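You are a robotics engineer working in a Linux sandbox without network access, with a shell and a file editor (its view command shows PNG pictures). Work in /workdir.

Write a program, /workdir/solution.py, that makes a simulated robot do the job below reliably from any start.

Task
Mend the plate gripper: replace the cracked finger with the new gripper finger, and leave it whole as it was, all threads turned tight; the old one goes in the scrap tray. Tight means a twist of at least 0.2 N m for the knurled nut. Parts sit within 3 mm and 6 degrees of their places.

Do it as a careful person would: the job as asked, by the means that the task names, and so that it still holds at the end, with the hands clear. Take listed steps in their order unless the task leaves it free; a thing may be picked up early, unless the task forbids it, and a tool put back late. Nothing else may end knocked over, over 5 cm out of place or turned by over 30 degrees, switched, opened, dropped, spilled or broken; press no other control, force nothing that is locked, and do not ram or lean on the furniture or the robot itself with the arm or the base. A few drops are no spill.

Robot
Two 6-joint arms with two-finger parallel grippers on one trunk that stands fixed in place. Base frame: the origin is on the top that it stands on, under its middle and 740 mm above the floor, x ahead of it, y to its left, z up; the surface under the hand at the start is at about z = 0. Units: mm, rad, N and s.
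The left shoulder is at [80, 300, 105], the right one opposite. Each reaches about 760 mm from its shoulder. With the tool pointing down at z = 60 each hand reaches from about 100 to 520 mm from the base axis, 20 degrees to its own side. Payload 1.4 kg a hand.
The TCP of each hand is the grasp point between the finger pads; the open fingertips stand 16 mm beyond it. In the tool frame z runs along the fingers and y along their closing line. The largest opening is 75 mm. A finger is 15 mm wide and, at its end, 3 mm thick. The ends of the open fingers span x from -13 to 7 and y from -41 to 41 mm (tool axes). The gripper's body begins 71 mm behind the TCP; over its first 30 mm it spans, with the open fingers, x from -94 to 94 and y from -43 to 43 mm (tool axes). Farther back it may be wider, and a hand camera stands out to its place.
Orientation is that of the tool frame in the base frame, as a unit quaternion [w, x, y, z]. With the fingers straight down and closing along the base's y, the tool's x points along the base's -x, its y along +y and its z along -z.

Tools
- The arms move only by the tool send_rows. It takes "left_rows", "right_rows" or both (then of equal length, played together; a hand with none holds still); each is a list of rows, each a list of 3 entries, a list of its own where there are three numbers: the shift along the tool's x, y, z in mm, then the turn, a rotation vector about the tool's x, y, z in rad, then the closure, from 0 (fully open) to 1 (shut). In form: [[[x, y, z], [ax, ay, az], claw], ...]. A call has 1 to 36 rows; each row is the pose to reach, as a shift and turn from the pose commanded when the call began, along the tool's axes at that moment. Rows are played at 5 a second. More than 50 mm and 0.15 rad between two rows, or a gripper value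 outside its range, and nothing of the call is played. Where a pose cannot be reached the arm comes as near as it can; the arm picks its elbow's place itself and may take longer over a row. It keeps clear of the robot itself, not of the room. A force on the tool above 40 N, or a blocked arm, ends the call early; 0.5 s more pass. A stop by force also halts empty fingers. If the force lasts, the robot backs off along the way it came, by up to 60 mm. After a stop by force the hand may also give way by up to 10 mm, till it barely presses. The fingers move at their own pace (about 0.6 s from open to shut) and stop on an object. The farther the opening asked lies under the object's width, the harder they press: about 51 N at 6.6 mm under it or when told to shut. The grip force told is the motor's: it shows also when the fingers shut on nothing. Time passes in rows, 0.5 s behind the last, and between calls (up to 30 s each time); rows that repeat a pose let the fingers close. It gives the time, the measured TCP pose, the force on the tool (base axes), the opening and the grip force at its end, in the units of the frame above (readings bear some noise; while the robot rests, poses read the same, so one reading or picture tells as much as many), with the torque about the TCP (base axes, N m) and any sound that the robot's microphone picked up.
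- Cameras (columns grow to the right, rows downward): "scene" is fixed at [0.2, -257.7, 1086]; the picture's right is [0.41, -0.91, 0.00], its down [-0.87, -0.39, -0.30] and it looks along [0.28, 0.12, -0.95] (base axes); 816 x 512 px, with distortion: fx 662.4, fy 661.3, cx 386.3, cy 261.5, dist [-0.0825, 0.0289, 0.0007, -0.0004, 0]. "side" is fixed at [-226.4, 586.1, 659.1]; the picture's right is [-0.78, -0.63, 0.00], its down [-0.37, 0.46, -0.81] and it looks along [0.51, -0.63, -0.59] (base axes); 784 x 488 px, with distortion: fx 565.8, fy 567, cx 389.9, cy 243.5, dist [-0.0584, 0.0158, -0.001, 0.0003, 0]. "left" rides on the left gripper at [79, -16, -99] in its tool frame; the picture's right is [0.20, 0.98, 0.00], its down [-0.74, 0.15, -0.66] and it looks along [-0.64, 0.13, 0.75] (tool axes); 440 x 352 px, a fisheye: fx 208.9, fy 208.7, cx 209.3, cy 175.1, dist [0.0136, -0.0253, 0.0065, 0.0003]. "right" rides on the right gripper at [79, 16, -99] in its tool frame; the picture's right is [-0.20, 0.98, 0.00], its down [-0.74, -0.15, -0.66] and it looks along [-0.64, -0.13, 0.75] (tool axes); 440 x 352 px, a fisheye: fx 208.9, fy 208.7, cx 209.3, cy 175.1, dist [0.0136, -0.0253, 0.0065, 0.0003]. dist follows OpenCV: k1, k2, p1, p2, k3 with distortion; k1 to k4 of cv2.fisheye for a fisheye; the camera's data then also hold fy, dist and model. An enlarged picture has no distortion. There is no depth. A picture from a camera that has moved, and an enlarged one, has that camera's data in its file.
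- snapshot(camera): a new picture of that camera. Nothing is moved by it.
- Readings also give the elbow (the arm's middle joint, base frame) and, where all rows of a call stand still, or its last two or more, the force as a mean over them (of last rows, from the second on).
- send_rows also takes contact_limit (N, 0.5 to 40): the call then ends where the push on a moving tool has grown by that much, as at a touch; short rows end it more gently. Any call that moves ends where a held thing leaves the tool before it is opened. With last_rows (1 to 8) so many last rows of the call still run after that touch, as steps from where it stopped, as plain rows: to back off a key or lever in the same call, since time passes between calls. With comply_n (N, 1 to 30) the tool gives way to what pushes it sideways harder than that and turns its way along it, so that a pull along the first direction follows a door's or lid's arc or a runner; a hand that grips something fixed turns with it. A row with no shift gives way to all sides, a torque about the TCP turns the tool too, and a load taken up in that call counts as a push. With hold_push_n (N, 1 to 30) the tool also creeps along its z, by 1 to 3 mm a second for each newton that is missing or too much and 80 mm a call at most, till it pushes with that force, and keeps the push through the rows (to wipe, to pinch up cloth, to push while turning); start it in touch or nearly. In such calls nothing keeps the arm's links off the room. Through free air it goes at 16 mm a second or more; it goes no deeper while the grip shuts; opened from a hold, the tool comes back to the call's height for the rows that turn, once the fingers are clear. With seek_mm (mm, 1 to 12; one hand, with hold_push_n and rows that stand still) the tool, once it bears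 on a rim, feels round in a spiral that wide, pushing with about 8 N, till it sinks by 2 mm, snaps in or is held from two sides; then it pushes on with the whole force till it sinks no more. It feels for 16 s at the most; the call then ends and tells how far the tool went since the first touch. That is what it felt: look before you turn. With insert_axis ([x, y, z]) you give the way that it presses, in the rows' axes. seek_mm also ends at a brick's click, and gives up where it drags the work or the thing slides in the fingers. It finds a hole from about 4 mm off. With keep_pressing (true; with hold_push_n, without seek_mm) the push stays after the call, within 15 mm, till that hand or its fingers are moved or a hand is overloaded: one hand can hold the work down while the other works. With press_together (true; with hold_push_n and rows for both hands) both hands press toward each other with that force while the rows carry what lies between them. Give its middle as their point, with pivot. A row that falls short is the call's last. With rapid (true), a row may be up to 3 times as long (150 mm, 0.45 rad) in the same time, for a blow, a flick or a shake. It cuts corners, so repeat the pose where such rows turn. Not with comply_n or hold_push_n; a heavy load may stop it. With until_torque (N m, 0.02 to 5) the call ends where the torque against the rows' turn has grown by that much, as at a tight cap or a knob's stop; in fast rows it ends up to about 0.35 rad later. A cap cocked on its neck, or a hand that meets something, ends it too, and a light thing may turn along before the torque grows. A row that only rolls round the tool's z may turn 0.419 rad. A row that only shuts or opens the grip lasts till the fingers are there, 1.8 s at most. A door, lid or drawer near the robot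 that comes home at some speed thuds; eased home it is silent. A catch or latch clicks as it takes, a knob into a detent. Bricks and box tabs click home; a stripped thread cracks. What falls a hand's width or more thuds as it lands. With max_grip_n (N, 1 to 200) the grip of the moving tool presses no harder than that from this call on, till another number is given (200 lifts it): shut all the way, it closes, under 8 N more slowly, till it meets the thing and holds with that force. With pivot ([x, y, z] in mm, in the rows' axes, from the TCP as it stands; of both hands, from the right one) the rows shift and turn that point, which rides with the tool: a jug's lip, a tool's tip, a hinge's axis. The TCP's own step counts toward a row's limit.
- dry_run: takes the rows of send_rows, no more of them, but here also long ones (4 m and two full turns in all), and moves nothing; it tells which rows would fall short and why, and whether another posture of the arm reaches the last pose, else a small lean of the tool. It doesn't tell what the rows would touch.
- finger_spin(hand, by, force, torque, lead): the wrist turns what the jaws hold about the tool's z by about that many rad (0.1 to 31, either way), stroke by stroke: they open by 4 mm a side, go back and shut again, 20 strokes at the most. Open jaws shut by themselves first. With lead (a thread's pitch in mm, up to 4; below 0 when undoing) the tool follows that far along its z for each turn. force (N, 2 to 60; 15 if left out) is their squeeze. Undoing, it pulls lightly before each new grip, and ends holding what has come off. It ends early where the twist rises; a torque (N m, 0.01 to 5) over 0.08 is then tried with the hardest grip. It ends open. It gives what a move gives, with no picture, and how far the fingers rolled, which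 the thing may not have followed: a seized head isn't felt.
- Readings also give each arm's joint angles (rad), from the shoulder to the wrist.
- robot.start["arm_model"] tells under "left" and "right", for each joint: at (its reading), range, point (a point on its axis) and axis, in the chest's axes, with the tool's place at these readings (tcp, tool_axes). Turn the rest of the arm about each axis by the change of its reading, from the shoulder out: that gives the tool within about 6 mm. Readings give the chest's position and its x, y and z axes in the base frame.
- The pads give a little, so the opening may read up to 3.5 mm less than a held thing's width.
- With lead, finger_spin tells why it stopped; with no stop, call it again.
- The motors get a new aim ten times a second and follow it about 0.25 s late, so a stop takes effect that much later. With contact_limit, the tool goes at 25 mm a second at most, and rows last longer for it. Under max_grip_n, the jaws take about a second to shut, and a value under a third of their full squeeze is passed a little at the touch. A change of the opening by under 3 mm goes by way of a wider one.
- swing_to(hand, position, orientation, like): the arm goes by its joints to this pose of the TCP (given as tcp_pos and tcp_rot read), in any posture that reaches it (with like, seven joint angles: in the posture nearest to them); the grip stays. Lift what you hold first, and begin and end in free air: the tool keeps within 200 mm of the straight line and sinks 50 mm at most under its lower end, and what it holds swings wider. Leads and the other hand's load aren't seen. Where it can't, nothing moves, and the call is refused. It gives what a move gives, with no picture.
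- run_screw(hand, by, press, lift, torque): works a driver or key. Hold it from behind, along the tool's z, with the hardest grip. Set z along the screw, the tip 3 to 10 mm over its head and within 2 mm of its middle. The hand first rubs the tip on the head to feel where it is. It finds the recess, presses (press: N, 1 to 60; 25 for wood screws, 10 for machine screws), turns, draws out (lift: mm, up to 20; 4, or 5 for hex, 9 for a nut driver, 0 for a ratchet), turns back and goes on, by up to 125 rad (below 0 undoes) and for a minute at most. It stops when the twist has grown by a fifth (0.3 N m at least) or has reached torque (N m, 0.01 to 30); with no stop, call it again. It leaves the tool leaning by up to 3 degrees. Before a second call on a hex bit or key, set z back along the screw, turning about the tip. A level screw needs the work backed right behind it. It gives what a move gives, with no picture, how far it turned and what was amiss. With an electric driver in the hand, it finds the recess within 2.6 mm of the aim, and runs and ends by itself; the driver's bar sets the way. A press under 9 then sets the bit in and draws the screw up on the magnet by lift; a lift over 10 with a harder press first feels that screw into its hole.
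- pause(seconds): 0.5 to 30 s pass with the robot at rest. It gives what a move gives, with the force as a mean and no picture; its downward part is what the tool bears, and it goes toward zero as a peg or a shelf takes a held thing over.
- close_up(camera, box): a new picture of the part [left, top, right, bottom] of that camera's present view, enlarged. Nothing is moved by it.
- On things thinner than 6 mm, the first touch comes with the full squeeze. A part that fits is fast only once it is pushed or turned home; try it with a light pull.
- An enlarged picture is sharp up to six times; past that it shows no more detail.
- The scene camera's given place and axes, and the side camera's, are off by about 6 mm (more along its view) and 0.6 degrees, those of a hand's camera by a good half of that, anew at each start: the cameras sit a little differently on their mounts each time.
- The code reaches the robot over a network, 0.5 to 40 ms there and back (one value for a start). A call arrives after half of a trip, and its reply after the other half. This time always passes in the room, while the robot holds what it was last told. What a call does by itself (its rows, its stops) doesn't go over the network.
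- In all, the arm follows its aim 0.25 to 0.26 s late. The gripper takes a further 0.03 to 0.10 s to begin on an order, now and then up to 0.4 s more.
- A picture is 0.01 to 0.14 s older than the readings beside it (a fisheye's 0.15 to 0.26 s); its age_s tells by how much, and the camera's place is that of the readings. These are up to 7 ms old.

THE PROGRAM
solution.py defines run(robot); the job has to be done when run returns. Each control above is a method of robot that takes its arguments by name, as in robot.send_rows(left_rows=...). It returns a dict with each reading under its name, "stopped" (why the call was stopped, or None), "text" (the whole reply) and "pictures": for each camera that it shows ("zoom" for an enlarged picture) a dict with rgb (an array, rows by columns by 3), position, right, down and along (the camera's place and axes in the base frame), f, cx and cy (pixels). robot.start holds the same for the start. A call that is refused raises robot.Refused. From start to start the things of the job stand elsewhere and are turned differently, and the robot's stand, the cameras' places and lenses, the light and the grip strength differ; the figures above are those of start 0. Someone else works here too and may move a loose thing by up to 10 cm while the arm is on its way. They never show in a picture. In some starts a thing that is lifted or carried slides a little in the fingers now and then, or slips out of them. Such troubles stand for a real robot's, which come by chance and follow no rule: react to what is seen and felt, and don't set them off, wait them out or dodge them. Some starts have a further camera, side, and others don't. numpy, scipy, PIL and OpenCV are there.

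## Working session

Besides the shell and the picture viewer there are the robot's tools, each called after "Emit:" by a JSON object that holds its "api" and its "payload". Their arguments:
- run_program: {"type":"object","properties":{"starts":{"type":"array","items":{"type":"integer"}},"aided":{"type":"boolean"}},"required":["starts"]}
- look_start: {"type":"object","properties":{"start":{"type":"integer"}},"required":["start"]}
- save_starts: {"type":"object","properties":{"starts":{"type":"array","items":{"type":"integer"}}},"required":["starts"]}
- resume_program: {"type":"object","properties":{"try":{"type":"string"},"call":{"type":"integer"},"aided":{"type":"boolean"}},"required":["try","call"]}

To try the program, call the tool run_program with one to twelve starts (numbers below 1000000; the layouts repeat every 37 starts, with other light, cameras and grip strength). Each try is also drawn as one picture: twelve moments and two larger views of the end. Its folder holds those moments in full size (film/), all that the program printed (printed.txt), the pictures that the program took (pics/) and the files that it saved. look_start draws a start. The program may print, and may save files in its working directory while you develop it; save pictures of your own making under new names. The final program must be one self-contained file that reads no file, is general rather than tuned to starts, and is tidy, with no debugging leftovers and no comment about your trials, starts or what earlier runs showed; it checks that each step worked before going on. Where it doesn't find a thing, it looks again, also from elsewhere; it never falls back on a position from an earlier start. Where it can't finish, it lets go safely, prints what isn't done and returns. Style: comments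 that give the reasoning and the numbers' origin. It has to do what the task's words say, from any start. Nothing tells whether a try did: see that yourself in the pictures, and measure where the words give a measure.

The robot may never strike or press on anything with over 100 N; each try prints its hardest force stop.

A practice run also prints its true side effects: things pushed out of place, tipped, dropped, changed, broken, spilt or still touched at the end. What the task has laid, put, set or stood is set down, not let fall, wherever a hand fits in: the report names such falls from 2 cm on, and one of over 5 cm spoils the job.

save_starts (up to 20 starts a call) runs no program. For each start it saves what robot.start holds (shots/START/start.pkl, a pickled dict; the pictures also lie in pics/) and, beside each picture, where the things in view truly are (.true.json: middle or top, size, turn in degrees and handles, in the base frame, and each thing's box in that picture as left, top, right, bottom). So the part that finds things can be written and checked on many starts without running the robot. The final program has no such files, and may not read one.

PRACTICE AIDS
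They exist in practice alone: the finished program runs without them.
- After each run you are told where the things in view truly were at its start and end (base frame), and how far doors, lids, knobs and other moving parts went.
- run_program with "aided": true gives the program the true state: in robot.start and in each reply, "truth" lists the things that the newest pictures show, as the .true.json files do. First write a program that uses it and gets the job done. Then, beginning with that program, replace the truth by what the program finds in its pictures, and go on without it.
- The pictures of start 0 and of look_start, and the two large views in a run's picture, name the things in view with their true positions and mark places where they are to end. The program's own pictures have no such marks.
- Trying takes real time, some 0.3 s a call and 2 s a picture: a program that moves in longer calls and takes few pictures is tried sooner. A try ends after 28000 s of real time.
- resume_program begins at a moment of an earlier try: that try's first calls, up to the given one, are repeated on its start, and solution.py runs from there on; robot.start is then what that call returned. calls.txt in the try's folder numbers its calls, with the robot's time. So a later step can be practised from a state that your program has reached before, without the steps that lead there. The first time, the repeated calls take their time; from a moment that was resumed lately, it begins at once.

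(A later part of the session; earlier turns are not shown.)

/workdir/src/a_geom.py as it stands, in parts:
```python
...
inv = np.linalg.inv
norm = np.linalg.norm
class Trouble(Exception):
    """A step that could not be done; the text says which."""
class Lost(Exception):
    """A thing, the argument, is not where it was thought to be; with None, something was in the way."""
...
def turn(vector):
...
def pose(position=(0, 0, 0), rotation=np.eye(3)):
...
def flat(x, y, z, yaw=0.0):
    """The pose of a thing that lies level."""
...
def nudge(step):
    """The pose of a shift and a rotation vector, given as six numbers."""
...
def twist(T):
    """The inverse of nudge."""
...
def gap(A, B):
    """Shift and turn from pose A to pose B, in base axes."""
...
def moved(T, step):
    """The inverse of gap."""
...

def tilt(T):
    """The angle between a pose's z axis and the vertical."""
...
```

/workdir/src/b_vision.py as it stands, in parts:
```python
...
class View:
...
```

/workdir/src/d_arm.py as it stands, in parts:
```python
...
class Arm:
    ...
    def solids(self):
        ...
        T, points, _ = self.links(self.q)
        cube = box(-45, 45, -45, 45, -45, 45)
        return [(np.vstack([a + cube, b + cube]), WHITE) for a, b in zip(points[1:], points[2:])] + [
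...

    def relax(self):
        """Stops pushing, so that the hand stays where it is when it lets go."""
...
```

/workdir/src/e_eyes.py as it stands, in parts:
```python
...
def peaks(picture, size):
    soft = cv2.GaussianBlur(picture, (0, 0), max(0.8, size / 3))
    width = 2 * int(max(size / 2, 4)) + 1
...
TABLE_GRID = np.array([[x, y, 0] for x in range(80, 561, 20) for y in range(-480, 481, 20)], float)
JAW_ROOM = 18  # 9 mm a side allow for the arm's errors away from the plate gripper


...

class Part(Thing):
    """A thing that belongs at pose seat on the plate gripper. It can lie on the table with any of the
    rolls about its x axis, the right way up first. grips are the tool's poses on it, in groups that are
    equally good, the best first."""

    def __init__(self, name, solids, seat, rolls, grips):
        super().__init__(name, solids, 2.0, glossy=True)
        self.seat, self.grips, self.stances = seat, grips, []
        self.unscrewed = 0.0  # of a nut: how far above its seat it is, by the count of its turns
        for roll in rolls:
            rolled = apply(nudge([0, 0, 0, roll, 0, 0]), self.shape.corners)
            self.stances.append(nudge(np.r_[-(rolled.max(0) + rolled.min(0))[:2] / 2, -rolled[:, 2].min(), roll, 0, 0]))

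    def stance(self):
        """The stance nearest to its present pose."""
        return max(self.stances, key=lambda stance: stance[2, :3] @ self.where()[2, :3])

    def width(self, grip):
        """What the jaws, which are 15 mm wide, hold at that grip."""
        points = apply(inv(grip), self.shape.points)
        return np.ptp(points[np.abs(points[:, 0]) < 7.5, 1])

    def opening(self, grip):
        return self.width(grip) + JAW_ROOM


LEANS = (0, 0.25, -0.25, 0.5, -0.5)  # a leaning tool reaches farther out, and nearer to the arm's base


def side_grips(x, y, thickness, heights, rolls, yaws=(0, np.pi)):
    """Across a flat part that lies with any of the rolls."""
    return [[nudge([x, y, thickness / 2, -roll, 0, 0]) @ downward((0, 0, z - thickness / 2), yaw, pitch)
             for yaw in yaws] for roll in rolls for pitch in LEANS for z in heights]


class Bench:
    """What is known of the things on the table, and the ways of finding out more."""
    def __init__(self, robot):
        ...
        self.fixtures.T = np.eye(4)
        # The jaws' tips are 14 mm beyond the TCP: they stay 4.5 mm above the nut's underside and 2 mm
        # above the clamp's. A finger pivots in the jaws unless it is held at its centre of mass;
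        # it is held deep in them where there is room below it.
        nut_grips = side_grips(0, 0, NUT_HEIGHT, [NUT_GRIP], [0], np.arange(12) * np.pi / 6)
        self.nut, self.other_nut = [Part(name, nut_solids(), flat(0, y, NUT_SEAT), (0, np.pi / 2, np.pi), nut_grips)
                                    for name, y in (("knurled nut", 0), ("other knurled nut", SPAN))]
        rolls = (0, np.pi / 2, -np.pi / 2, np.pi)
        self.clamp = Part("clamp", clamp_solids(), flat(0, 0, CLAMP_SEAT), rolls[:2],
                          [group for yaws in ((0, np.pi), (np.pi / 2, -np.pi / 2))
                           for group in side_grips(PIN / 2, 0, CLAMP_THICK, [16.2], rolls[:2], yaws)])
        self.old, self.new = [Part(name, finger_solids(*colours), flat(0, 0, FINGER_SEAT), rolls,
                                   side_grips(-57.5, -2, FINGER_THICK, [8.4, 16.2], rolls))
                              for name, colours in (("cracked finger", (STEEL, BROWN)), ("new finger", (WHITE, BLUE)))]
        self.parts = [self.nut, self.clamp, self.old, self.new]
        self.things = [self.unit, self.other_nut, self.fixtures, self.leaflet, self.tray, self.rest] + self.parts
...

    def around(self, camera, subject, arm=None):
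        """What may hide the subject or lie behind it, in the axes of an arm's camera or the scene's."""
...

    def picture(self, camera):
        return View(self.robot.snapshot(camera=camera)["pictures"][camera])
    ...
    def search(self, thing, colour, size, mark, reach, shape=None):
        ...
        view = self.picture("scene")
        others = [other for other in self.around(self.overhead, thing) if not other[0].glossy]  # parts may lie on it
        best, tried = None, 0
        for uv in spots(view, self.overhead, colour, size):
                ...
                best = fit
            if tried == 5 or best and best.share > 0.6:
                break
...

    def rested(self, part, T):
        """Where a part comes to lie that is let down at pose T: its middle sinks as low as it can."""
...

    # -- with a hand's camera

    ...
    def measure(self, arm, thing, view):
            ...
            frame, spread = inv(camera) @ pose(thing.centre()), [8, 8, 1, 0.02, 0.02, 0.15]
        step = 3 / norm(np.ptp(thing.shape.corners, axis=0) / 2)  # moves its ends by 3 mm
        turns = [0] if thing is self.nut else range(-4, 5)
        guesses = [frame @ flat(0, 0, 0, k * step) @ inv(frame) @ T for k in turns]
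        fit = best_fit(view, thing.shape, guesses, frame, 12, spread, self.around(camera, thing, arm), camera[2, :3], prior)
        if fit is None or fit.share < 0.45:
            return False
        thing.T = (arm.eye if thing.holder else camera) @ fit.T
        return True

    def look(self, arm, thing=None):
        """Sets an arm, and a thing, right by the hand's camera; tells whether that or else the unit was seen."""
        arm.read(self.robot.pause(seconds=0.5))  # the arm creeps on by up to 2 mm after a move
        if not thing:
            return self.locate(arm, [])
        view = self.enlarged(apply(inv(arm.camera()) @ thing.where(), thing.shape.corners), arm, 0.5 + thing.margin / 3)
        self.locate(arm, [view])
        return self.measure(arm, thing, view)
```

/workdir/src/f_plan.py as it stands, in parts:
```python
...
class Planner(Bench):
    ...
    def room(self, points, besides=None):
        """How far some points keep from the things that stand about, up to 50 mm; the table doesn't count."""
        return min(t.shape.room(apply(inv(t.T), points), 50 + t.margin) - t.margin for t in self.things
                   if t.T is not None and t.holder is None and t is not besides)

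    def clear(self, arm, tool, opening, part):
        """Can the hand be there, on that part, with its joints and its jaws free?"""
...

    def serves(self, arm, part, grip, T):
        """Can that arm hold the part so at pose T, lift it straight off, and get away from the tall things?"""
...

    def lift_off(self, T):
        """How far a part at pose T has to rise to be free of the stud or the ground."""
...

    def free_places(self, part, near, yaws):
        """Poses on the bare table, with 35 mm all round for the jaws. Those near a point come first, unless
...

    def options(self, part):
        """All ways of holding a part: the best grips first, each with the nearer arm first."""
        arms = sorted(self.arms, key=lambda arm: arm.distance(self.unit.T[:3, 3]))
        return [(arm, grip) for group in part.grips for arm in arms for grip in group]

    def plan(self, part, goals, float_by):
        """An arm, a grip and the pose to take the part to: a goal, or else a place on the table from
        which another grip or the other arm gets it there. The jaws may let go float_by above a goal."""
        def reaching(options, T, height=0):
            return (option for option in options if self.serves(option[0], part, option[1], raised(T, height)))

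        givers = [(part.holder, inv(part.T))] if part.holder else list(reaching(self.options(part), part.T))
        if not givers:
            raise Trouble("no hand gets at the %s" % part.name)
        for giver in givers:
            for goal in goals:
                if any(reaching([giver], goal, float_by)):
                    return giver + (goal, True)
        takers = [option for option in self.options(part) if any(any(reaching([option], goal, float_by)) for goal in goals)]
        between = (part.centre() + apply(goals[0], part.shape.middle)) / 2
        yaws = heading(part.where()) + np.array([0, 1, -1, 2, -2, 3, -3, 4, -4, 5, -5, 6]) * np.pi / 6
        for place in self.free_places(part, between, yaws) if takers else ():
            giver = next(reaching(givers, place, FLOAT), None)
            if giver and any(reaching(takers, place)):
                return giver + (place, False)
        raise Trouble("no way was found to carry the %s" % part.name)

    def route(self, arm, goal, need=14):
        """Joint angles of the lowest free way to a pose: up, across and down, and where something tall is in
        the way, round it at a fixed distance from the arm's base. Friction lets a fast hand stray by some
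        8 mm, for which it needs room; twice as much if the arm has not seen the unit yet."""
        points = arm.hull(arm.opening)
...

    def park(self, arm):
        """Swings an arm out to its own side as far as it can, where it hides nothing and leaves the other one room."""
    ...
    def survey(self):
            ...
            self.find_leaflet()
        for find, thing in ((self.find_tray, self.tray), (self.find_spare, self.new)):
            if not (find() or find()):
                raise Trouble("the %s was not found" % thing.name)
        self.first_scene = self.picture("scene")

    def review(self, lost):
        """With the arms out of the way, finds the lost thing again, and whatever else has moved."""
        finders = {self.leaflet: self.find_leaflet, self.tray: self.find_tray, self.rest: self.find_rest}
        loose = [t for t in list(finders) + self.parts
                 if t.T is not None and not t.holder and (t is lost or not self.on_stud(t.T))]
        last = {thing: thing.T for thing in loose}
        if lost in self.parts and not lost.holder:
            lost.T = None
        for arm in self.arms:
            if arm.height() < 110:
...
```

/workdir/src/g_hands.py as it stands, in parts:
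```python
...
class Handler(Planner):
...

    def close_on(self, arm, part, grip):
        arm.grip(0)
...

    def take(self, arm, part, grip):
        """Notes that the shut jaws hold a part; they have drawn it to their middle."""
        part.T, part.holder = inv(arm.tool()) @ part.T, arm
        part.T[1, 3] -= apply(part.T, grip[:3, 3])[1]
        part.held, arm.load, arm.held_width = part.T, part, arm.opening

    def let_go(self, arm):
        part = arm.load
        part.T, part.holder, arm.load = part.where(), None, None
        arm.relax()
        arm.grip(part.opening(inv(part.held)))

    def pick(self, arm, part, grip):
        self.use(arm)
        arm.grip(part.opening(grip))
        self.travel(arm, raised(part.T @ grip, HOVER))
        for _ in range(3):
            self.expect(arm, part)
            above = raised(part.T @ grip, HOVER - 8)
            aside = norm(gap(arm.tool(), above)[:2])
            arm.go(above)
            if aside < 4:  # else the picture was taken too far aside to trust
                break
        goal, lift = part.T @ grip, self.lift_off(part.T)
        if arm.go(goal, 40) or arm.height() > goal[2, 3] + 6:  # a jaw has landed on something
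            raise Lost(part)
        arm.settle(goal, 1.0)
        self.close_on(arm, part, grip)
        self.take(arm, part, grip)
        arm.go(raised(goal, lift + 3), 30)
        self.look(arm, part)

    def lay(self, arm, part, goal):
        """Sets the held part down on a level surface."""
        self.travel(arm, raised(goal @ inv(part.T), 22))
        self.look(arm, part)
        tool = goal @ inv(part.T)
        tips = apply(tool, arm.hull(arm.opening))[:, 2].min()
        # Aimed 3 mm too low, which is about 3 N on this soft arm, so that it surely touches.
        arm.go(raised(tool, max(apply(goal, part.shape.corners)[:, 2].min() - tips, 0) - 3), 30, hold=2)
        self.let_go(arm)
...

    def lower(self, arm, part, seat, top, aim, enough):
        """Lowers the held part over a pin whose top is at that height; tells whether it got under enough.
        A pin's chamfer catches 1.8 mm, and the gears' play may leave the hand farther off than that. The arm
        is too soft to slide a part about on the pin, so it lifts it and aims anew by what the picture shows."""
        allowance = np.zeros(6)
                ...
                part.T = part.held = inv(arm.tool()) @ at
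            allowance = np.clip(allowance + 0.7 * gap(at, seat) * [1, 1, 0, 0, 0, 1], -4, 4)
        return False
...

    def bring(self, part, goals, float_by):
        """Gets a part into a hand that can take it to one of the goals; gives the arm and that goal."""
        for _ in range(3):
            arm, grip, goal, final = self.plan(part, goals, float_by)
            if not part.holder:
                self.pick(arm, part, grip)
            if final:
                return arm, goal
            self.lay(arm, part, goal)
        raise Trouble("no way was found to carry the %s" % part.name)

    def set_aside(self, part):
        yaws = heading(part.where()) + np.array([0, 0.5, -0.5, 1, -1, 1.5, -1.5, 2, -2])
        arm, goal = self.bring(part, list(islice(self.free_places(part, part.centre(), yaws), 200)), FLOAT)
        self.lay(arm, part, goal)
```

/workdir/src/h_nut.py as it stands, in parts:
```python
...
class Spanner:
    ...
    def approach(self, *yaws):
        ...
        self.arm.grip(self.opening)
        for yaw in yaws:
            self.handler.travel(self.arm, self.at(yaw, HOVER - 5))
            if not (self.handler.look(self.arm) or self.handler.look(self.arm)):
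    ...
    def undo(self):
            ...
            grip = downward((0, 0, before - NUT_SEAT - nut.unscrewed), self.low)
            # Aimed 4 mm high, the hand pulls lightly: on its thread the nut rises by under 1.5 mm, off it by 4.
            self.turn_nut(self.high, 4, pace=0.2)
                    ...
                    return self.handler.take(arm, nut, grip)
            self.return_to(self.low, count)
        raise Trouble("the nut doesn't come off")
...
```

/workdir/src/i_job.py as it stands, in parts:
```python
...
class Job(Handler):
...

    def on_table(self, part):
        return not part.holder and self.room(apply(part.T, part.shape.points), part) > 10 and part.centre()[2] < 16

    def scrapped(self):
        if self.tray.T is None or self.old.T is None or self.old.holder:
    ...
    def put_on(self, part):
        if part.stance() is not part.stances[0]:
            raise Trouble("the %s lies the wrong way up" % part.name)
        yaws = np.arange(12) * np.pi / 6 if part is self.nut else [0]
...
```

View /tmp/m.png

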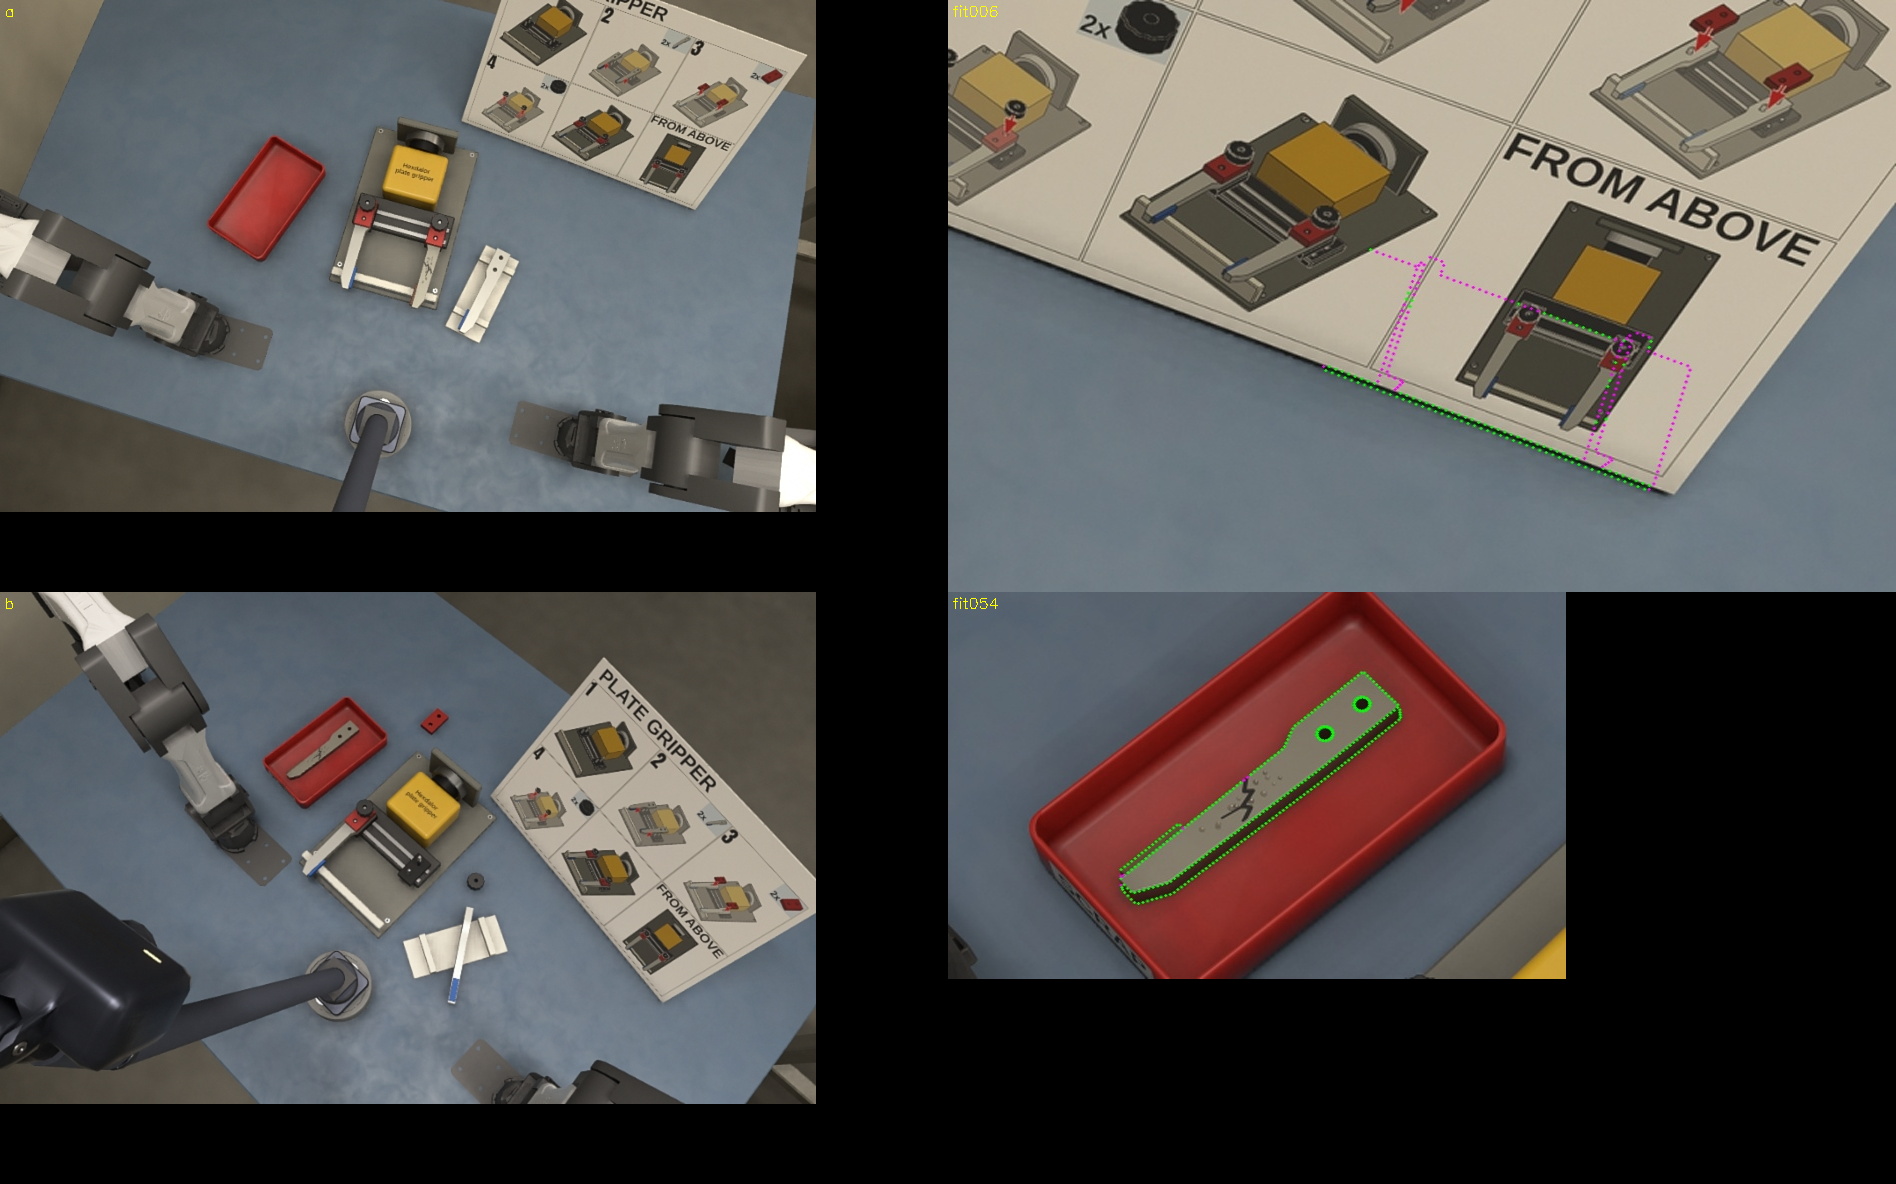

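```bash
cd /workdir && cat > /tmp/e.py <<'EOF'
exec(open('/workdir/w/ed.py').read())
# --- search
sub('e_','soft = cv2.GaussianBlur(picture, (0, 0), max(0.8, size / 3))','soft = cv2.GaussianBlur(picture, (0, 0), max(0.8, size / 3), borderType=cv2.BORDER_CONSTANT)')
between('e_','class Part(Thing):','class Bench','''class Part(Thing):
    """A thing that belongs at pose seat on the plate gripper. It can lie on the table with any of the rolls
    about its x axis, the right way up first. It is held at one of the points holds, with the TCP at one of the
    heights above that, and with one of the yaws; the best of each come first."""

    def __init__(self, name, solids, colour, seat, rolls, holds, heights, yaws):
        super().__init__(name, solids, 2.0, glossy=True)
        self.colour, self.seat, self.holds, self.heights, self.yaws = colour, seat, holds, heights, yaws
        self.stances = [self.lying(roll) for roll in rolls]
        self.unscrewed = 0.0  # of a nut: how far above its seat it is, by the count of its turns

    def lying(self, roll):
        """Its pose with that roll, on the ground, about the origin."""
        rolled = apply(nudge([0, 0, 0, roll, 0, 0]), self.shape.corners)
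        return nudge(np.r_[-(rolled.max(0) + rolled.min(0))[:2] / 2, -rolled[:, 2].min(), roll, 0, 0])

    def stance(self):
        """The stance nearest to its present pose."""
        return max(self.stances, key=lambda stance: stance[2, :3] @ self.where()[2, :3])

    def grips(self):
        """The tool's poses on it, in groups that are equally good. A leaning tool reaches farther out and
        nearer to the arm's base. A part that lies aslant may also be taken upright, and rolls straight in the jaws."""
        square, actual = roll_of(self.stance()), roll_of(self.where())
        rolls = [square] + [actual] * int(abs(wrapped(actual - square)) > 0.15)
        return [[nudge([*hold, -roll, 0, 0]) @ downward((0, 0, height), yaw, lean) for yaw in yaws]
                for hold in self.holds for yaws in self.yaws for lean in (0, 0.25, -0.25, 0.5, -0.5)
                for height in self.heights for roll in rolls]

    def width(self, grip):
        """What the jaws, which are 15 mm wide, hold at that grip."""
        points = apply(inv(grip), self.shape.points)
        return np.ptp(points[np.abs(points[:, 0]) < 7.5, 1])


''')
sub('a_','''def tilt(T):''','''def roll_of(T):
    """How far a pose is rolled from level about its own x axis."""
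    return np.arctan2(T[2, 1], T[2, 2])


def backed(tool, distance):
    return tool @ pose((0, 0, -distance))


def tilt(T):''')
between('e_',"        # The jaws' tips are 14 mm beyond","        self.parts = [",'''        # The jaws' tips are 14 mm beyond the TCP: they stay 4.5 mm above the nut's underside and 2 mm
        # above the clamp's. A finger pivots in the jaws unless it is held near its centre of mass;
        # it is held deep in them where there is room below it.
        quarter, ends = np.pi / 2, (0, np.pi)
        self.nut, self.other_nut = [
            Part(name, nut_solids(), KNOB[0], flat(0, y, NUT_SEAT), (0, quarter, np.pi), [(0, 0, 9)], [NUT_GRIP - 9],
                 [np.arange(12) * 5 * np.pi / 6]) for name, y in (("knurled nut", 0), ("other knurled nut", SPAN))]
        self.clamp = Part("clamp", clamp_solids(), RED[0], flat(0, 0, CLAMP_SEAT), (0, quarter),
                          [(PIN / 2, 0, CLAMP_THICK / 2)], [11.3], [ends, (quarter, -quarter)])
        self.old, self.new = [
            Part(name, finger_solids(body, pad), body[0], flat(0, 0, FINGER_SEAT), (0, quarter, -quarter, np.pi),
                 [(x, -2, FINGER_THICK / 2) for x in (-57.5, -48, -70)], [3, 10.8], [ends])
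            for name, body, pad in (("cracked finger", STEEL, BROWN), ("new finger", WHITE, BLUE))]
''')
sub('e_','[np.arange(12) * 5 * np.pi / 6])','[np.arange(12) * np.pi / 6])')
between('e_','    def around','    def picture','''    def standing(self, besides=None):
        return [t for t in self.things if t.T is not None and not t.holder and t is not besides]

    def around(self, camera, subject, arm=None):
        """What may hide the subject or lie behind it, in the axes of an arm's camera or the scene's."""
        back = inv(camera)
        others = [(t.shape, back @ t.where()) for t in self.things
                  if t.T is not None and t not in (subject, self.fixtures)]
        if arm:
            return others + [(Shape(jaw_solids(arm.opening) + PALM, 500), inv(arm.eye))]
        return others + [(Shape(a.solids(), 500), back) for a in self.arms]

''')
sub('d_','cube = box(-45, 45, -45, 45, -45, 45)','cube = box(-35, 35, -35, 35, -35, 35)')
sub('e_','''        others = [other for other in self.around(self.overhead, thing) if not other[0].glossy]  # parts may lie on it
''','''        parts = [part.shape for part in self.parts]  # they may lie on it
        others = [other for other in self.around(self.overhead, thing) if other[0] not in parts]
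''')
sub('e_','if tried == 5 or','if tried == 10 or')
between('e_','    def rested','    # -- with a hand','''    def rested(self, part, T, may_roll=True):
        """Where a part comes to lie that is let down at pose T: its middle sinks as low as it can."""
        if part not in self.parts:
            return flat(*T[:2, 3], 0, heading(T))
        if self.on_stud(T) and T[2, 2] > 0.9:
            return T
        middle, points = apply(T, part.shape.middle), apply(T, part.shape.points)
        aside, level = points[:, :2] - middle[:2], turn([0, 0, heading(T)])
        # Seen from far above, and 2 mm within its outline, lest it is hung on something that it lies next to.
        above = pose((*middle[:2], 1e4))
        rays = unit(np.c_[aside - 2 * unit(aside), np.full(len(points), -1e4)])
        under = [(t.shape, inv(above) @ t.T) for t in self.standing(part) if t is not self.fixtures]
        ground = np.maximum(1e4 + cast(under, rays, np.array([0, 0, 1]))[0] * rays[:, 2], 0)
        rise, along, across = linprog([1, 0, 0], -np.c_[np.ones(len(points)), aside @ level[:2, :2]], points[:, 2] - ground,
                                      bounds=[(None, None), (-0.6, 0.6), (-0.6 * may_roll, 0.6 * may_roll)]).x
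        return pose(middle + [0, 0, rise], turn(level @ np.arctan([across, -along, 0]))) @ pose(-middle) @ T

    def tumbled(self, part, T):
        """The ways in which a part may lie along the line of pose T, also leaning on something."""
        x, y, _ = apply(T, part.shape.middle)
        return [self.rested(part, flat(x, y, 0, heading(T) + yaw) @ part.lying(roll_of(stance) + lean), lean == 0)
                for yaw in (0, np.pi) for stance in part.stances for lean in (0, 0.5, -0.5)]

    def confirm(self, thing, guesses, slant=0.02):
        """The best fit of a thing in the scene's picture, within 12 mm of one of some poses."""
        back = inv(self.overhead)
        frame = back @ flat(*apply(guesses[0], thing.shape.middle), heading(guesses[0]))
        view = self.enlarged(np.vstack([apply(back @ T, thing.shape.corners) for T in guesses]))
        fit = best_fit(view, thing.shape, [back @ T for T in guesses], frame, 12, [8, 8, 2, slant, slant / 3, 0.1],
                       self.around(self.overhead, thing), self.overhead[2, :3])
        return fit if fit and fit.share > 0.45 and fit.count > len(thing.shape.points) / 12 else None

    def twin(self, part, fit):
        """Is a fit in line with a known part? Then it shows that one, which may have the same shape."""
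        known = [other.centre() for other in self.standing(part) if other in self.parts]
        known += [apply(self.unit.T @ flat(0, SPAN, 0) @ other.seat, other.shape.middle) for other in self.parts]
        sight = unit(apply(fit.T, part.shape.middle))
        return norm(np.cross(apply(inv(self.overhead), known), sight), axis=1).min() < 7

    def clues(self, part, near):
        """Points where the scene has changed or shows a part's colour, the nearest to a point first."""
        view, size = self.picture("scene"), np.ptp(part.shape.corners[:, 0]) / 2
        change = norm(np.log((view.rgb + float(DARK_LEVEL)) / (self.first_scene.rgb + float(DARK_LEVEL))), axis=-1)
        uv = np.vstack([peaks(np.minimum(change, 0.5) - 0.08, size * view.f / self.overhead[2, 3]),
                        spots(view, self.overhead, part.colour, size)])
        points, origin = [near], self.overhead[:3, 3]
        if len(uv):
            depth = cast(self.around(self.overhead, part), view.rays(uv), self.overhead[2, :3])[0]
            rays = view.rays(uv) @ self.overhead[:3, :3].T
            seen = origin + rays * np.minimum(depth, -origin[2] / rays[:, 2])[:, None]
            for point in sorted(seen[seen[:, 2] < 80], key=lambda point: norm(point - near)):
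                if norm((np.array(points) - point)[:, :2], axis=1).min() > size / 2:
                    points.append(point)
        return points[:12]

    def find_part(self, part, last):
        """Finds a part that was last at that pose: it may have fallen or been moved."""
        fits = [self.confirm(part, [self.seat(part)])] if norm((last - self.unit.T)[:2, 3]) < 30 else []
        for point in self.clues(part, apply(last, part.shape.middle)):
            if any(fit and fit.share > 0.75 for fit in fits):
                break
            level = self.rested(part, flat(*point, heading(last)) @ part.stances[0])
            point = np.r_[point[:2], apply(level, part.shape.middle)[2] - part.shape.middle[2]]
            fit = self.hunt(part, part.shape, point, part.stances, 10 + np.ptp(part.shape.corners[:, 0]) / 4)
            for _ in range(2):  # how it can lie depends on where it is, which the first round has told better
                if fit and fit.share > 0.3:
                    fit = self.confirm(part, self.tumbled(part, self.overhead @ fit.T), 0.2)
                    fits += [fit] if fit and not self.twin(part, fit) else []
        best = max(filter(None, fits), key=lambda fit: fit.share * np.sqrt(fit.count), default=None)
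        if best:
            part.T = self.overhead @ best.T
        return best is not None

''')
between('e_','        step = 3 / norm(np.ptp','    def look','''        step = 3 / norm(np.ptp(thing.shape.corners, axis=0) / 2)  # moves its ends by 3 mm
        turns = [0] if thing is self.nut else range(-4, 5)
        guesses = [frame @ flat(0, 0, 0, k * step) @ inv(frame) @ T for k in turns]
        others, up = self.around(camera, thing, arm), camera[2, :3]
        fit = best_fit(view, thing.shape, guesses, frame, 12, spread, others, up, prior)
        if thing in self.parts and not (fit and fit.share > (0.45 if thing is self.nut else 0.8)):
            # It may have slid or tumbled farther. That is believed where it fits the picture much better.
            free = best_fit(view, thing.shape, guesses, frame, 12, [10] * 3 + [0.2] * 3, others, up)
            if free and (not fit or free.share > fit.share + 0.12 and free.count > fit.count):
                fit, thing.held = free, arm.eye @ free.T
        if fit is None or fit.share < 0.45:
            return False
        thing.T = (arm.eye if thing.holder else camera) @ fit.T
        return True

''')
# --- planner
between('f_','        return min(t.shape.room','    def clear','''        return min(t.shape.room(apply(inv(t.T), points), 50 + t.margin) - t.margin for t in self.standing(besides))

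''')
between('f_','    def serves','    def lift_off','''    def serves(self, arm, part, grip, T, jaw_room=JAW_ROOM):
        """Can that arm hold the part so at pose T, lift it straight off, and get away from the tall things?"""
        opening = part.width(grip) + jaw_room
        return (all(self.clear(arm, raised(T @ grip, height), opening, part) for height in (0, self.lift_off(T)))
                and self.room(apply(raised(T @ grip, 100), arm.hull(opening)), part) > jaw_room)

''')
between('f_','    def options','    def route','''    def options(self, part):
        """All ways of holding a part: the best grips first, each with the nearer arm first."""
        arms = sorted(self.arms, key=lambda arm: arm.distance(self.unit.T[:3, 3]))
        return [(arm, grip) for group in part.grips() for arm in arms for grip in group]

    def plan(self, part, goals, float_by):
        """An arm, a grip and the pose to take the part to: a goal, or else a place on the table from
        which another grip or the other arm gets it there. The jaws may let go float_by above a goal."""
        def reaching(options, T, height=0, jaw_room=JAW_ROOM):
            return (option for option in options if self.serves(option[0], part, option[1], raised(T, height), jaw_room))

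        options, givers = self.options(part), []
        for jaw_room in (JAW_ROOM, TIGHT_ROOM):
            for giver in [(part.holder, inv(part.T))] if part.holder else reaching(options, part.T, 0, jaw_room):
                givers.append(giver)
                for goal in goals:
                    if any(reaching([giver], goal, float_by)):
                        return giver + (goal, True)
            if givers:
                break
        else:
            raise Trouble("no hand gets at the %s" % part.name)
        takers = [option for option in options if any(any(reaching([option], goal, float_by)) for goal in goals[:12])]
        between = (part.centre() + apply(goals[0], part.shape.middle)) / 2
        for place in islice(self.free_places(part, between), 1500) if takers else ():
            giver = next(reaching(givers[:12], place, FLOAT), None)
            if giver and any(reaching(takers[:12], place)):
                return giver + (place, False)
        raise Trouble("no way was found to carry the %s" % part.name)

''')
sub('f_','def free_places(self, part, near, yaws):','def free_places(self, part, near):')
sub('f_','''                for yaw in yaws:
                    T = flat(*point, yaw) @ part.stance()''','''                for yaw in np.array([0, 1, -1, 2, -2, 3, -3, 4, -4, 5, -5, 6]) * np.pi / 6:
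                    T = flat(*point, heading(part.where()) + yaw) @ part.stance()''')
sub('e_','''JAW_ROOM = 18  # 9 mm a side allow for the arm's errors away from the plate gripper''',
'''JAW_ROOM = 18   # 9 mm a side allow for the arm's errors away from the plate gripper
TIGHT_ROOM = 8  # will do for a part that the hand's camera has just measured''')
between('f_','    def park','    def use','''    def park(self, arm, bearings=(1.4, 1.0, 0.6, 0.3, 0)):
        """Swings an arm out to its own side as far as it can, where it hides little and leaves the other one room."""
        for bearing in np.sign(arm.base[1]) * np.array(bearings):
            goal = flat(*arm.base, bearing) @ downward((220, 0, 130))
            if norm(gap(arm.tool(), goal)[:3]) < 30:
                return
            if self.route(arm, goal):
                return self.travel(arm, goal)

''')
between('f_','''        for find, thing in ((self.find_tray''','    def review','''        for find, thing in ((self.find_tray, self.tray), (self.find_spare, self.new)):
            self.look_for(thing, find)
        self.first_scene = self.picture("scene")

    def look_for(self, thing, find):
        """Tries to find a thing, and again with the arms elsewhere, as they may hide it or shade it."""
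        for bearings in ((), (2.0, 0.6), (0.3, 1.0)):
            for arm in self.arms:
                self.park(arm, bearings)
            if find():
                return
        raise Trouble("the %s was not found" % thing.name)

''')
between('f_','''        finders = {self.leaflet''',None,'''        loose = [t for t in self.standing() if t is lost or t in (self.leaflet, self.tray, self.rest)
                 or t in self.parts and not self.on_stud(t.T)]
        last = {thing: thing.T for thing in loose}
        if lost in loose and lost in self.parts:
            lost.T = None
        for arm in self.arms:
            if arm.height() < 110:
                arm.go(raised(arm.tool(), 30), 40)
            self.park(arm)
        for thing in loose:
            if thing.T is not None:
                fit = self.confirm(thing, [self.rested(thing, thing.T), thing.T])
                thing.T = self.overhead @ fit.T if fit else None
        finders = {self.leaflet: self.find_leaflet, self.tray: self.find_tray, self.rest: self.find_rest}
        for thing in loose:
            find = finders.get(thing, lambda: self.find_part(thing, last[thing]))
            try:
                if thing.T is None:
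                    self.look_for(thing, find) if thing is lost else find()
            finally:
                if thing.T is None:  # it may just be hidden; a hand looks again before it touches it
                    thing.T = last[thing]
''')
# --- hands
between('g_','    def close_on','    def lower','''    def take(self, arm, part, grip):
        """Notes that the shut jaws hold a part. They have drawn it to their middle, and rolled it square
        to the nearest faces that are as far apart as they are."""
        hold = min(part.holds, key=lambda hold: norm(hold - grip[:3, 3]))
        part.T, part.holder = inv(arm.tool()) @ part.T, arm
        part.T[1, 3] -= apply(part.T, hold)[1]
        askew = wrapped(4 * roll_of(grip @ downward((0, 0, 0))) * np.sign(-grip[0, 0])) / 4
        if part is not self.nut and abs(askew) > 0.1:
            rolled = [part.T @ nudge([*hold, roll, 0, 0]) @ pose(-np.array(hold))
                      for roll in (askew, askew - np.sign(askew) * np.pi / 2)]
            part.T = min(rolled, key=lambda T: abs(part.width(inv(T)) - arm.opening))
        part.held, arm.load, arm.held_width = part.T, part, arm.opening

    def let_go(self, arm, jaw_room=JAW_ROOM):
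        part = arm.load
        part.T, part.holder, arm.load = part.where(), None, None
        arm.relax()
        arm.grip(arm.opening + jaw_room)

    def grasp(self, arm, part, grip):
        self.use(arm)
        width = part.width(grip)
        opening = width + (JAW_ROOM if self.serves(arm, part, grip, part.T) else TIGHT_ROOM)
        arm.grip(opening)
        self.travel(arm, backed(part.T @ grip, HOVER))
        for _ in range(3):
            self.expect(arm, part)
            above = backed(part.T @ grip, HOVER - 8)
            aside = norm(twist(inv(above) @ arm.tool())[:2])
            arm.go(above)
            if aside < 4:  # else the picture was taken too far aside to trust
                break
        goal = part.T @ grip
        if arm.go(goal, 40) or arm.height() > goal[2, 3] + 6:  # a jaw has landed on something
            raise Lost(part)
        arm.settle(goal, 1.0)
        arm.grip(0)
        if not CLAMP_THICK - PAD_GIVE < arm.opening < width + PAD_GIVE:  # no part is thinner than the clamp
            arm.grip(opening)
            raise Lost(part)
        self.take(arm, part, grip)

    def pick(self, arm, part, grip):
        self.grasp(arm, part, grip)
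        arm.go(raised(arm.tool(), self.lift_off(part.where()) + 3), 30)
        self.look(arm, part)

    def lay(self, arm, part, goal, end=None):
        """Sets the held part down on a level surface, from where it may tip on to pose end."""
        self.travel(arm, raised(goal @ inv(part.T), 22))
        self.look(arm, part)
        tool = goal @ inv(part.T)
        tips = apply(tool, arm.hull(arm.opening))[:, 2].min()
        # Aimed 3 mm too low, which is about 3 N on this soft arm, so that it surely touches.
        arm.go(raised(tool, max(apply(goal, part.shape.corners)[:, 2].min() - tips, 0) - 3), 30, hold=2)
        self.let_go(arm, JAW_ROOM * (1 if end is None else 2))
        part.T = goal if end is None else end
        arm.go(backed(tool, HOVER))
        self.expect(arm, part)

''')
between('g_','''            self.look(arm, part)
            at = part.where()''','''            allowance = np.clip''','''            if attempt:
                arm.rock(0.06)  # moves the part by 3 mm to each side
            self.look(arm, part)
            at = part.where()
            if at[2, 3] < enough:
                return True
            if abs(at[2, 3] - top) < 9:  # it stands on the pin, which tells its distance from the camera
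                ray = at[:3, 3] - arm.camera()[:3, 3]
                at = pose(ray * (np.clip(at[2, 3], top, top + 2) - at[2, 3]) / ray[2]) @ at
                part.T = part.held = inv(arm.tool()) @ at
''')
sub('g_','''        is too soft to slide a part about on the pin, so it lifts it and aims anew by what the picture shows."""''',
'''        is too soft to slide a part about on the pin, but for its wrist, so it lifts it and aims anew by the picture."""''')
sub('d_','''    def relax(self):''','''    def rock(self, angle):
        """Rolls the wrist to and fro, and keeps pressing as it does."""
        self.send([self.aim + [0, 0, 0, 0, 0, roll * angle] for roll in (0.5, 1, 1, 0.3, -0.3, -1, -1, -0.5, 0)])

    def relax(self):''')
sub('g_','''            self.look(arm, part)
            arm.go(above_stud(height), 20)''','''            if not (self.look(arm, part) or self.look(arm, part)):
                return False
            arm.go(above_stud(height), 20)''')
between('g_','    def bring',None,'''    def bring(self, part, goals, float_by):
        """Gets a part into a hand that can take it to one of the goals; gives the arm and that goal."""
        for _ in range(5):
            arm, grip, goal, final = self.plan(part, goals, float_by)
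            if not part.holder:
                self.pick(arm, part, grip)
                if norm(twist(grip @ part.T)[3:]) > 0.2:  # it has rolled or pivoted in the jaws
                    raise Lost(None)
            if final:
                return arm, goal
            self.lay(arm, part, goal)
        raise Trouble("no way was found to carry the %s" % part.name)

    def set_aside(self, part):
        arm, goal = self.bring(part, list(islice(self.free_places(part, part.centre()), 300)), FLOAT)
        self.lay(arm, part, goal)

    def tip_over(self, part):
        """Gives a part a quarter turn towards the right way up: it is set down tilted past its balance.
        That is at 0.5 rad for a finger on its edge, and at 0.9 and 1.0 for the nut on its side and on its head."""
        roll, stance = roll_of(part.stance()), part.stance()
        way, angle = -np.sign(roll), 0.95 if abs(roll) < 2 else 1.2
        places = [T @ inv(stance) for T in islice(self.free_places(part, part.centre()), 300)]
        arm, goal = self.bring(part, [T @ part.lying(roll + way * angle) for T in places], FLOAT)
        self.lay(arm, part, goal, goal @ inv(part.lying(roll + way * angle)) @ part.lying(roll + way * np.pi / 2))

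    def page_turn(self, T, grip):
        """The tool's poses that raise a finger at pose T by its head till it hangs, and lay it over on its tip."""
        start, length = T @ grip, grip[0, 3] + 135  # to the tip
        way = -T[:3, 0]  # towards the tip
        axis = np.cross([0, 0, 1], way)
        return [moved(start, np.r_[length * (way * max(-np.cos(a), 0) + [0, 0, np.sin(a)]),
                                   axis * np.clip(a - np.pi / 2 + 0.5, 0, 1)]) for a in np.linspace(0, np.pi, 40)]

    def turn_over(self, part):
        """Turns a finger that lies upside down like a page: held lightly by its head, it pivots in the jaws."""
        grips = [nudge([-10, 0, FINGER_THICK / 2, np.pi, 0, 0]) @ downward((0, 0, 10.8), yaw, lean)
                 for yaw, lean in ((0, -0.5), (np.pi, 0.5))]

        def ways(T):
            return ((arm, grip) for arm in self.arms for grip in grips if all(
                self.clear(arm, tool, part.width(grip) + JAW_ROOM, part) for tool in self.page_turn(T, grip)[::13]))

        if not (self.on_table(part) and any(ways(part.T))):
            places = islice((T for T in self.free_places(part, part.centre()) if any(ways(T))), 40)
            arm, goal = self.bring(part, list(places), FLOAT)
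            return self.lay(arm, part, goal)
        arm, grip = next(ways(part.T))
        self.grasp(arm, part, grip)
        T = part.where()
        path = self.page_turn(T, inv(part.T))
        arm.send([], 3, max_grip_n=GRIP_TEST[0])
        try:
            arm.follow(arm.through(path), 2)
            self.let_go(arm)
        finally:
            arm.send([], 1, max_grip_n=200)
        part.T = self.rested(part, T @ nudge([-145, 0, FINGER_THICK, 0, np.pi, 0]) @ pose((-10, 0, 0)))
        arm.go(backed(path[-1], HOVER))
        self.expect(arm, part)

    def right(self, part):
        """One step towards getting a part the right way up."""
        upside_down = abs(roll_of(part.stance())) > 2
        self.turn_over(part) if upside_down and part is not self.nut else self.tip_over(part)


GRIP_TEST = [8]
''')
between('i_','    def on_table','    def scrapped','')
sub('f_','''    def lift_off''','''    def on_table(self, part):
        return not part.holder and self.room(apply(part.T, part.shape.points), part) > 10 and part.centre()[2] < 16

    def lift_off''')
sub('i_','''            raise Trouble("the %s lies the wrong way up" % part.name)''','''            return self.right(part)''')
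between('h_','''            # Aimed 4 mm high, the hand pulls''','''            self.return_to(self.low, count)''','''
            def rises(yaw, pull):
                """Aimed that much too high, the hand pulls lightly. On its thread the nut gives by under 1.5 mm."""
                self.turn_nut(yaw, pull, pace=0.2)
                return arm.height() - before > 0.7 * pull

            # Once it is free it may jam if it is turned on, so near the thread's end it is tried first.
            if nut.unscrewed > THREAD - 0.6 and rises(self.low, 9) or rises(self.high, 4) and rises(self.high, 9):
                nut.T, nut.unscrewed = arm.tool() @ inv(grip), THREAD
                return self.handler.take(arm, nut, grip)
''')
EOF
python3 /tmp/e.py && w/build.sh && grep -n "\.opening(" src/*.py; cat w/t23.py
```

```text
# replay of measure() on logged looks, variants of the edge strength
exec(open('/workdir/w/off.py').read())
import sys
def cases(run):
    L=log(run)
    class R: start=L[0][2]
    j=Job(R()); out=[]
    for i,(n,k,r) in enumerate(L):
        if n=='close_up' and k['camera']!='scene' and '_arms' in r and L[i-1][0]=='pause':
            a=['right','left'].index(k['camera']); tool,eye,op=r['_arms'][a]; cam=tool@eye; lens=j.arms[a].lens
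            for t,(_,T) in zip(j.things,r['_things']):
                if T is None: continue
                size=np.array(lens.rgb.shape[1::-1]); uv=lens.pixels(apply(inv(cam)@T,t.shape.corners))
                low=np.clip(uv.min(0)-20,0,size-70); b=np.r_[low,np.clip(uv.max(0)+20,low+70,size)].astype(int)
                if abs(b-k['box']).max()<(14 if t is j.tray else 2): out.append((i,t))
    return L,j,out
def setup(L,j,i,thing):
    n,k,r=L[i]; a=['right','left'].index(k['camera']); tool,eye,op=r['_arms'][a]; arm=j.arms[a]
    st=[tool]; arm.tool=lambda q=None: st[0]; arm.eye=eye; arm.opening=op; arm.calibrated=True
    arm.learn=lambda t,n: st.__setitem__(0,t)
    for t,(_,T) in zip(j.things,r['_things']): t.T=T; t.holder=None
    if L[i-1][2][k['camera']+'_grip_force']>20: thing.T=thing.held=inv(tool)@thing.T; thing.holder=arm
    view=View(r['pictures']['zoom'],1/(0.5+thing.margin/3)*apply(inv(tool@eye)@thing.where(),thing.shape.corners)[:,2].mean())
    if L[i+1][0]=='snapshot':
        j.picture=lambda c: View(L[i+1][2]['pictures'][c]); j.locate(arm,[view])
    return arm,view
FIT=[None]; _b=best_fit
def best_fit(*a,**k): FIT[0]=_b(*a,**k); return FIT[0]
def wshare(f):
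    w=np.minimum(np.concatenate([o.size for o in f.outlines]),1.0); return (w*f.good).sum()/w.sum()
if __name__=='__main__':
  for run in sys.argv[1:]:
    L,j,C=cases(run); print(run)
    for i,t in C:
        if 'nut' in t.name or i>700: continue
        arm,view=setup(L,j,i,t); T0=t.T.copy(); line='%d %s %s'%(i,t.name[:5],'H' if t.holder else ' '); res=[]
        for gl in (False,True):
            t.shape.glossy=gl; t.T=T0.copy(); j.measure(arm,t,view); f=FIT[0]; res.append(f.T)
            line+=' | %.2f w%.2f'%(f.share,wshare(f))
            if not t.holder and not j.on_stud(T0):
                t.T=pose(arm.camera()[:3,0]*[30,30,0])@T0; j.measure(arm,t,view); f=FIT[0]
                if f and f.outlines: line+=' (%.2f w%.2f)'%(f.share,wshare(f))
        t.shape.glossy=False
        print(line,' diff %.1f'%norm(apply(res[0],t.shape.corners)-apply(res[1],t.shape.corners),axis=1).max())
```

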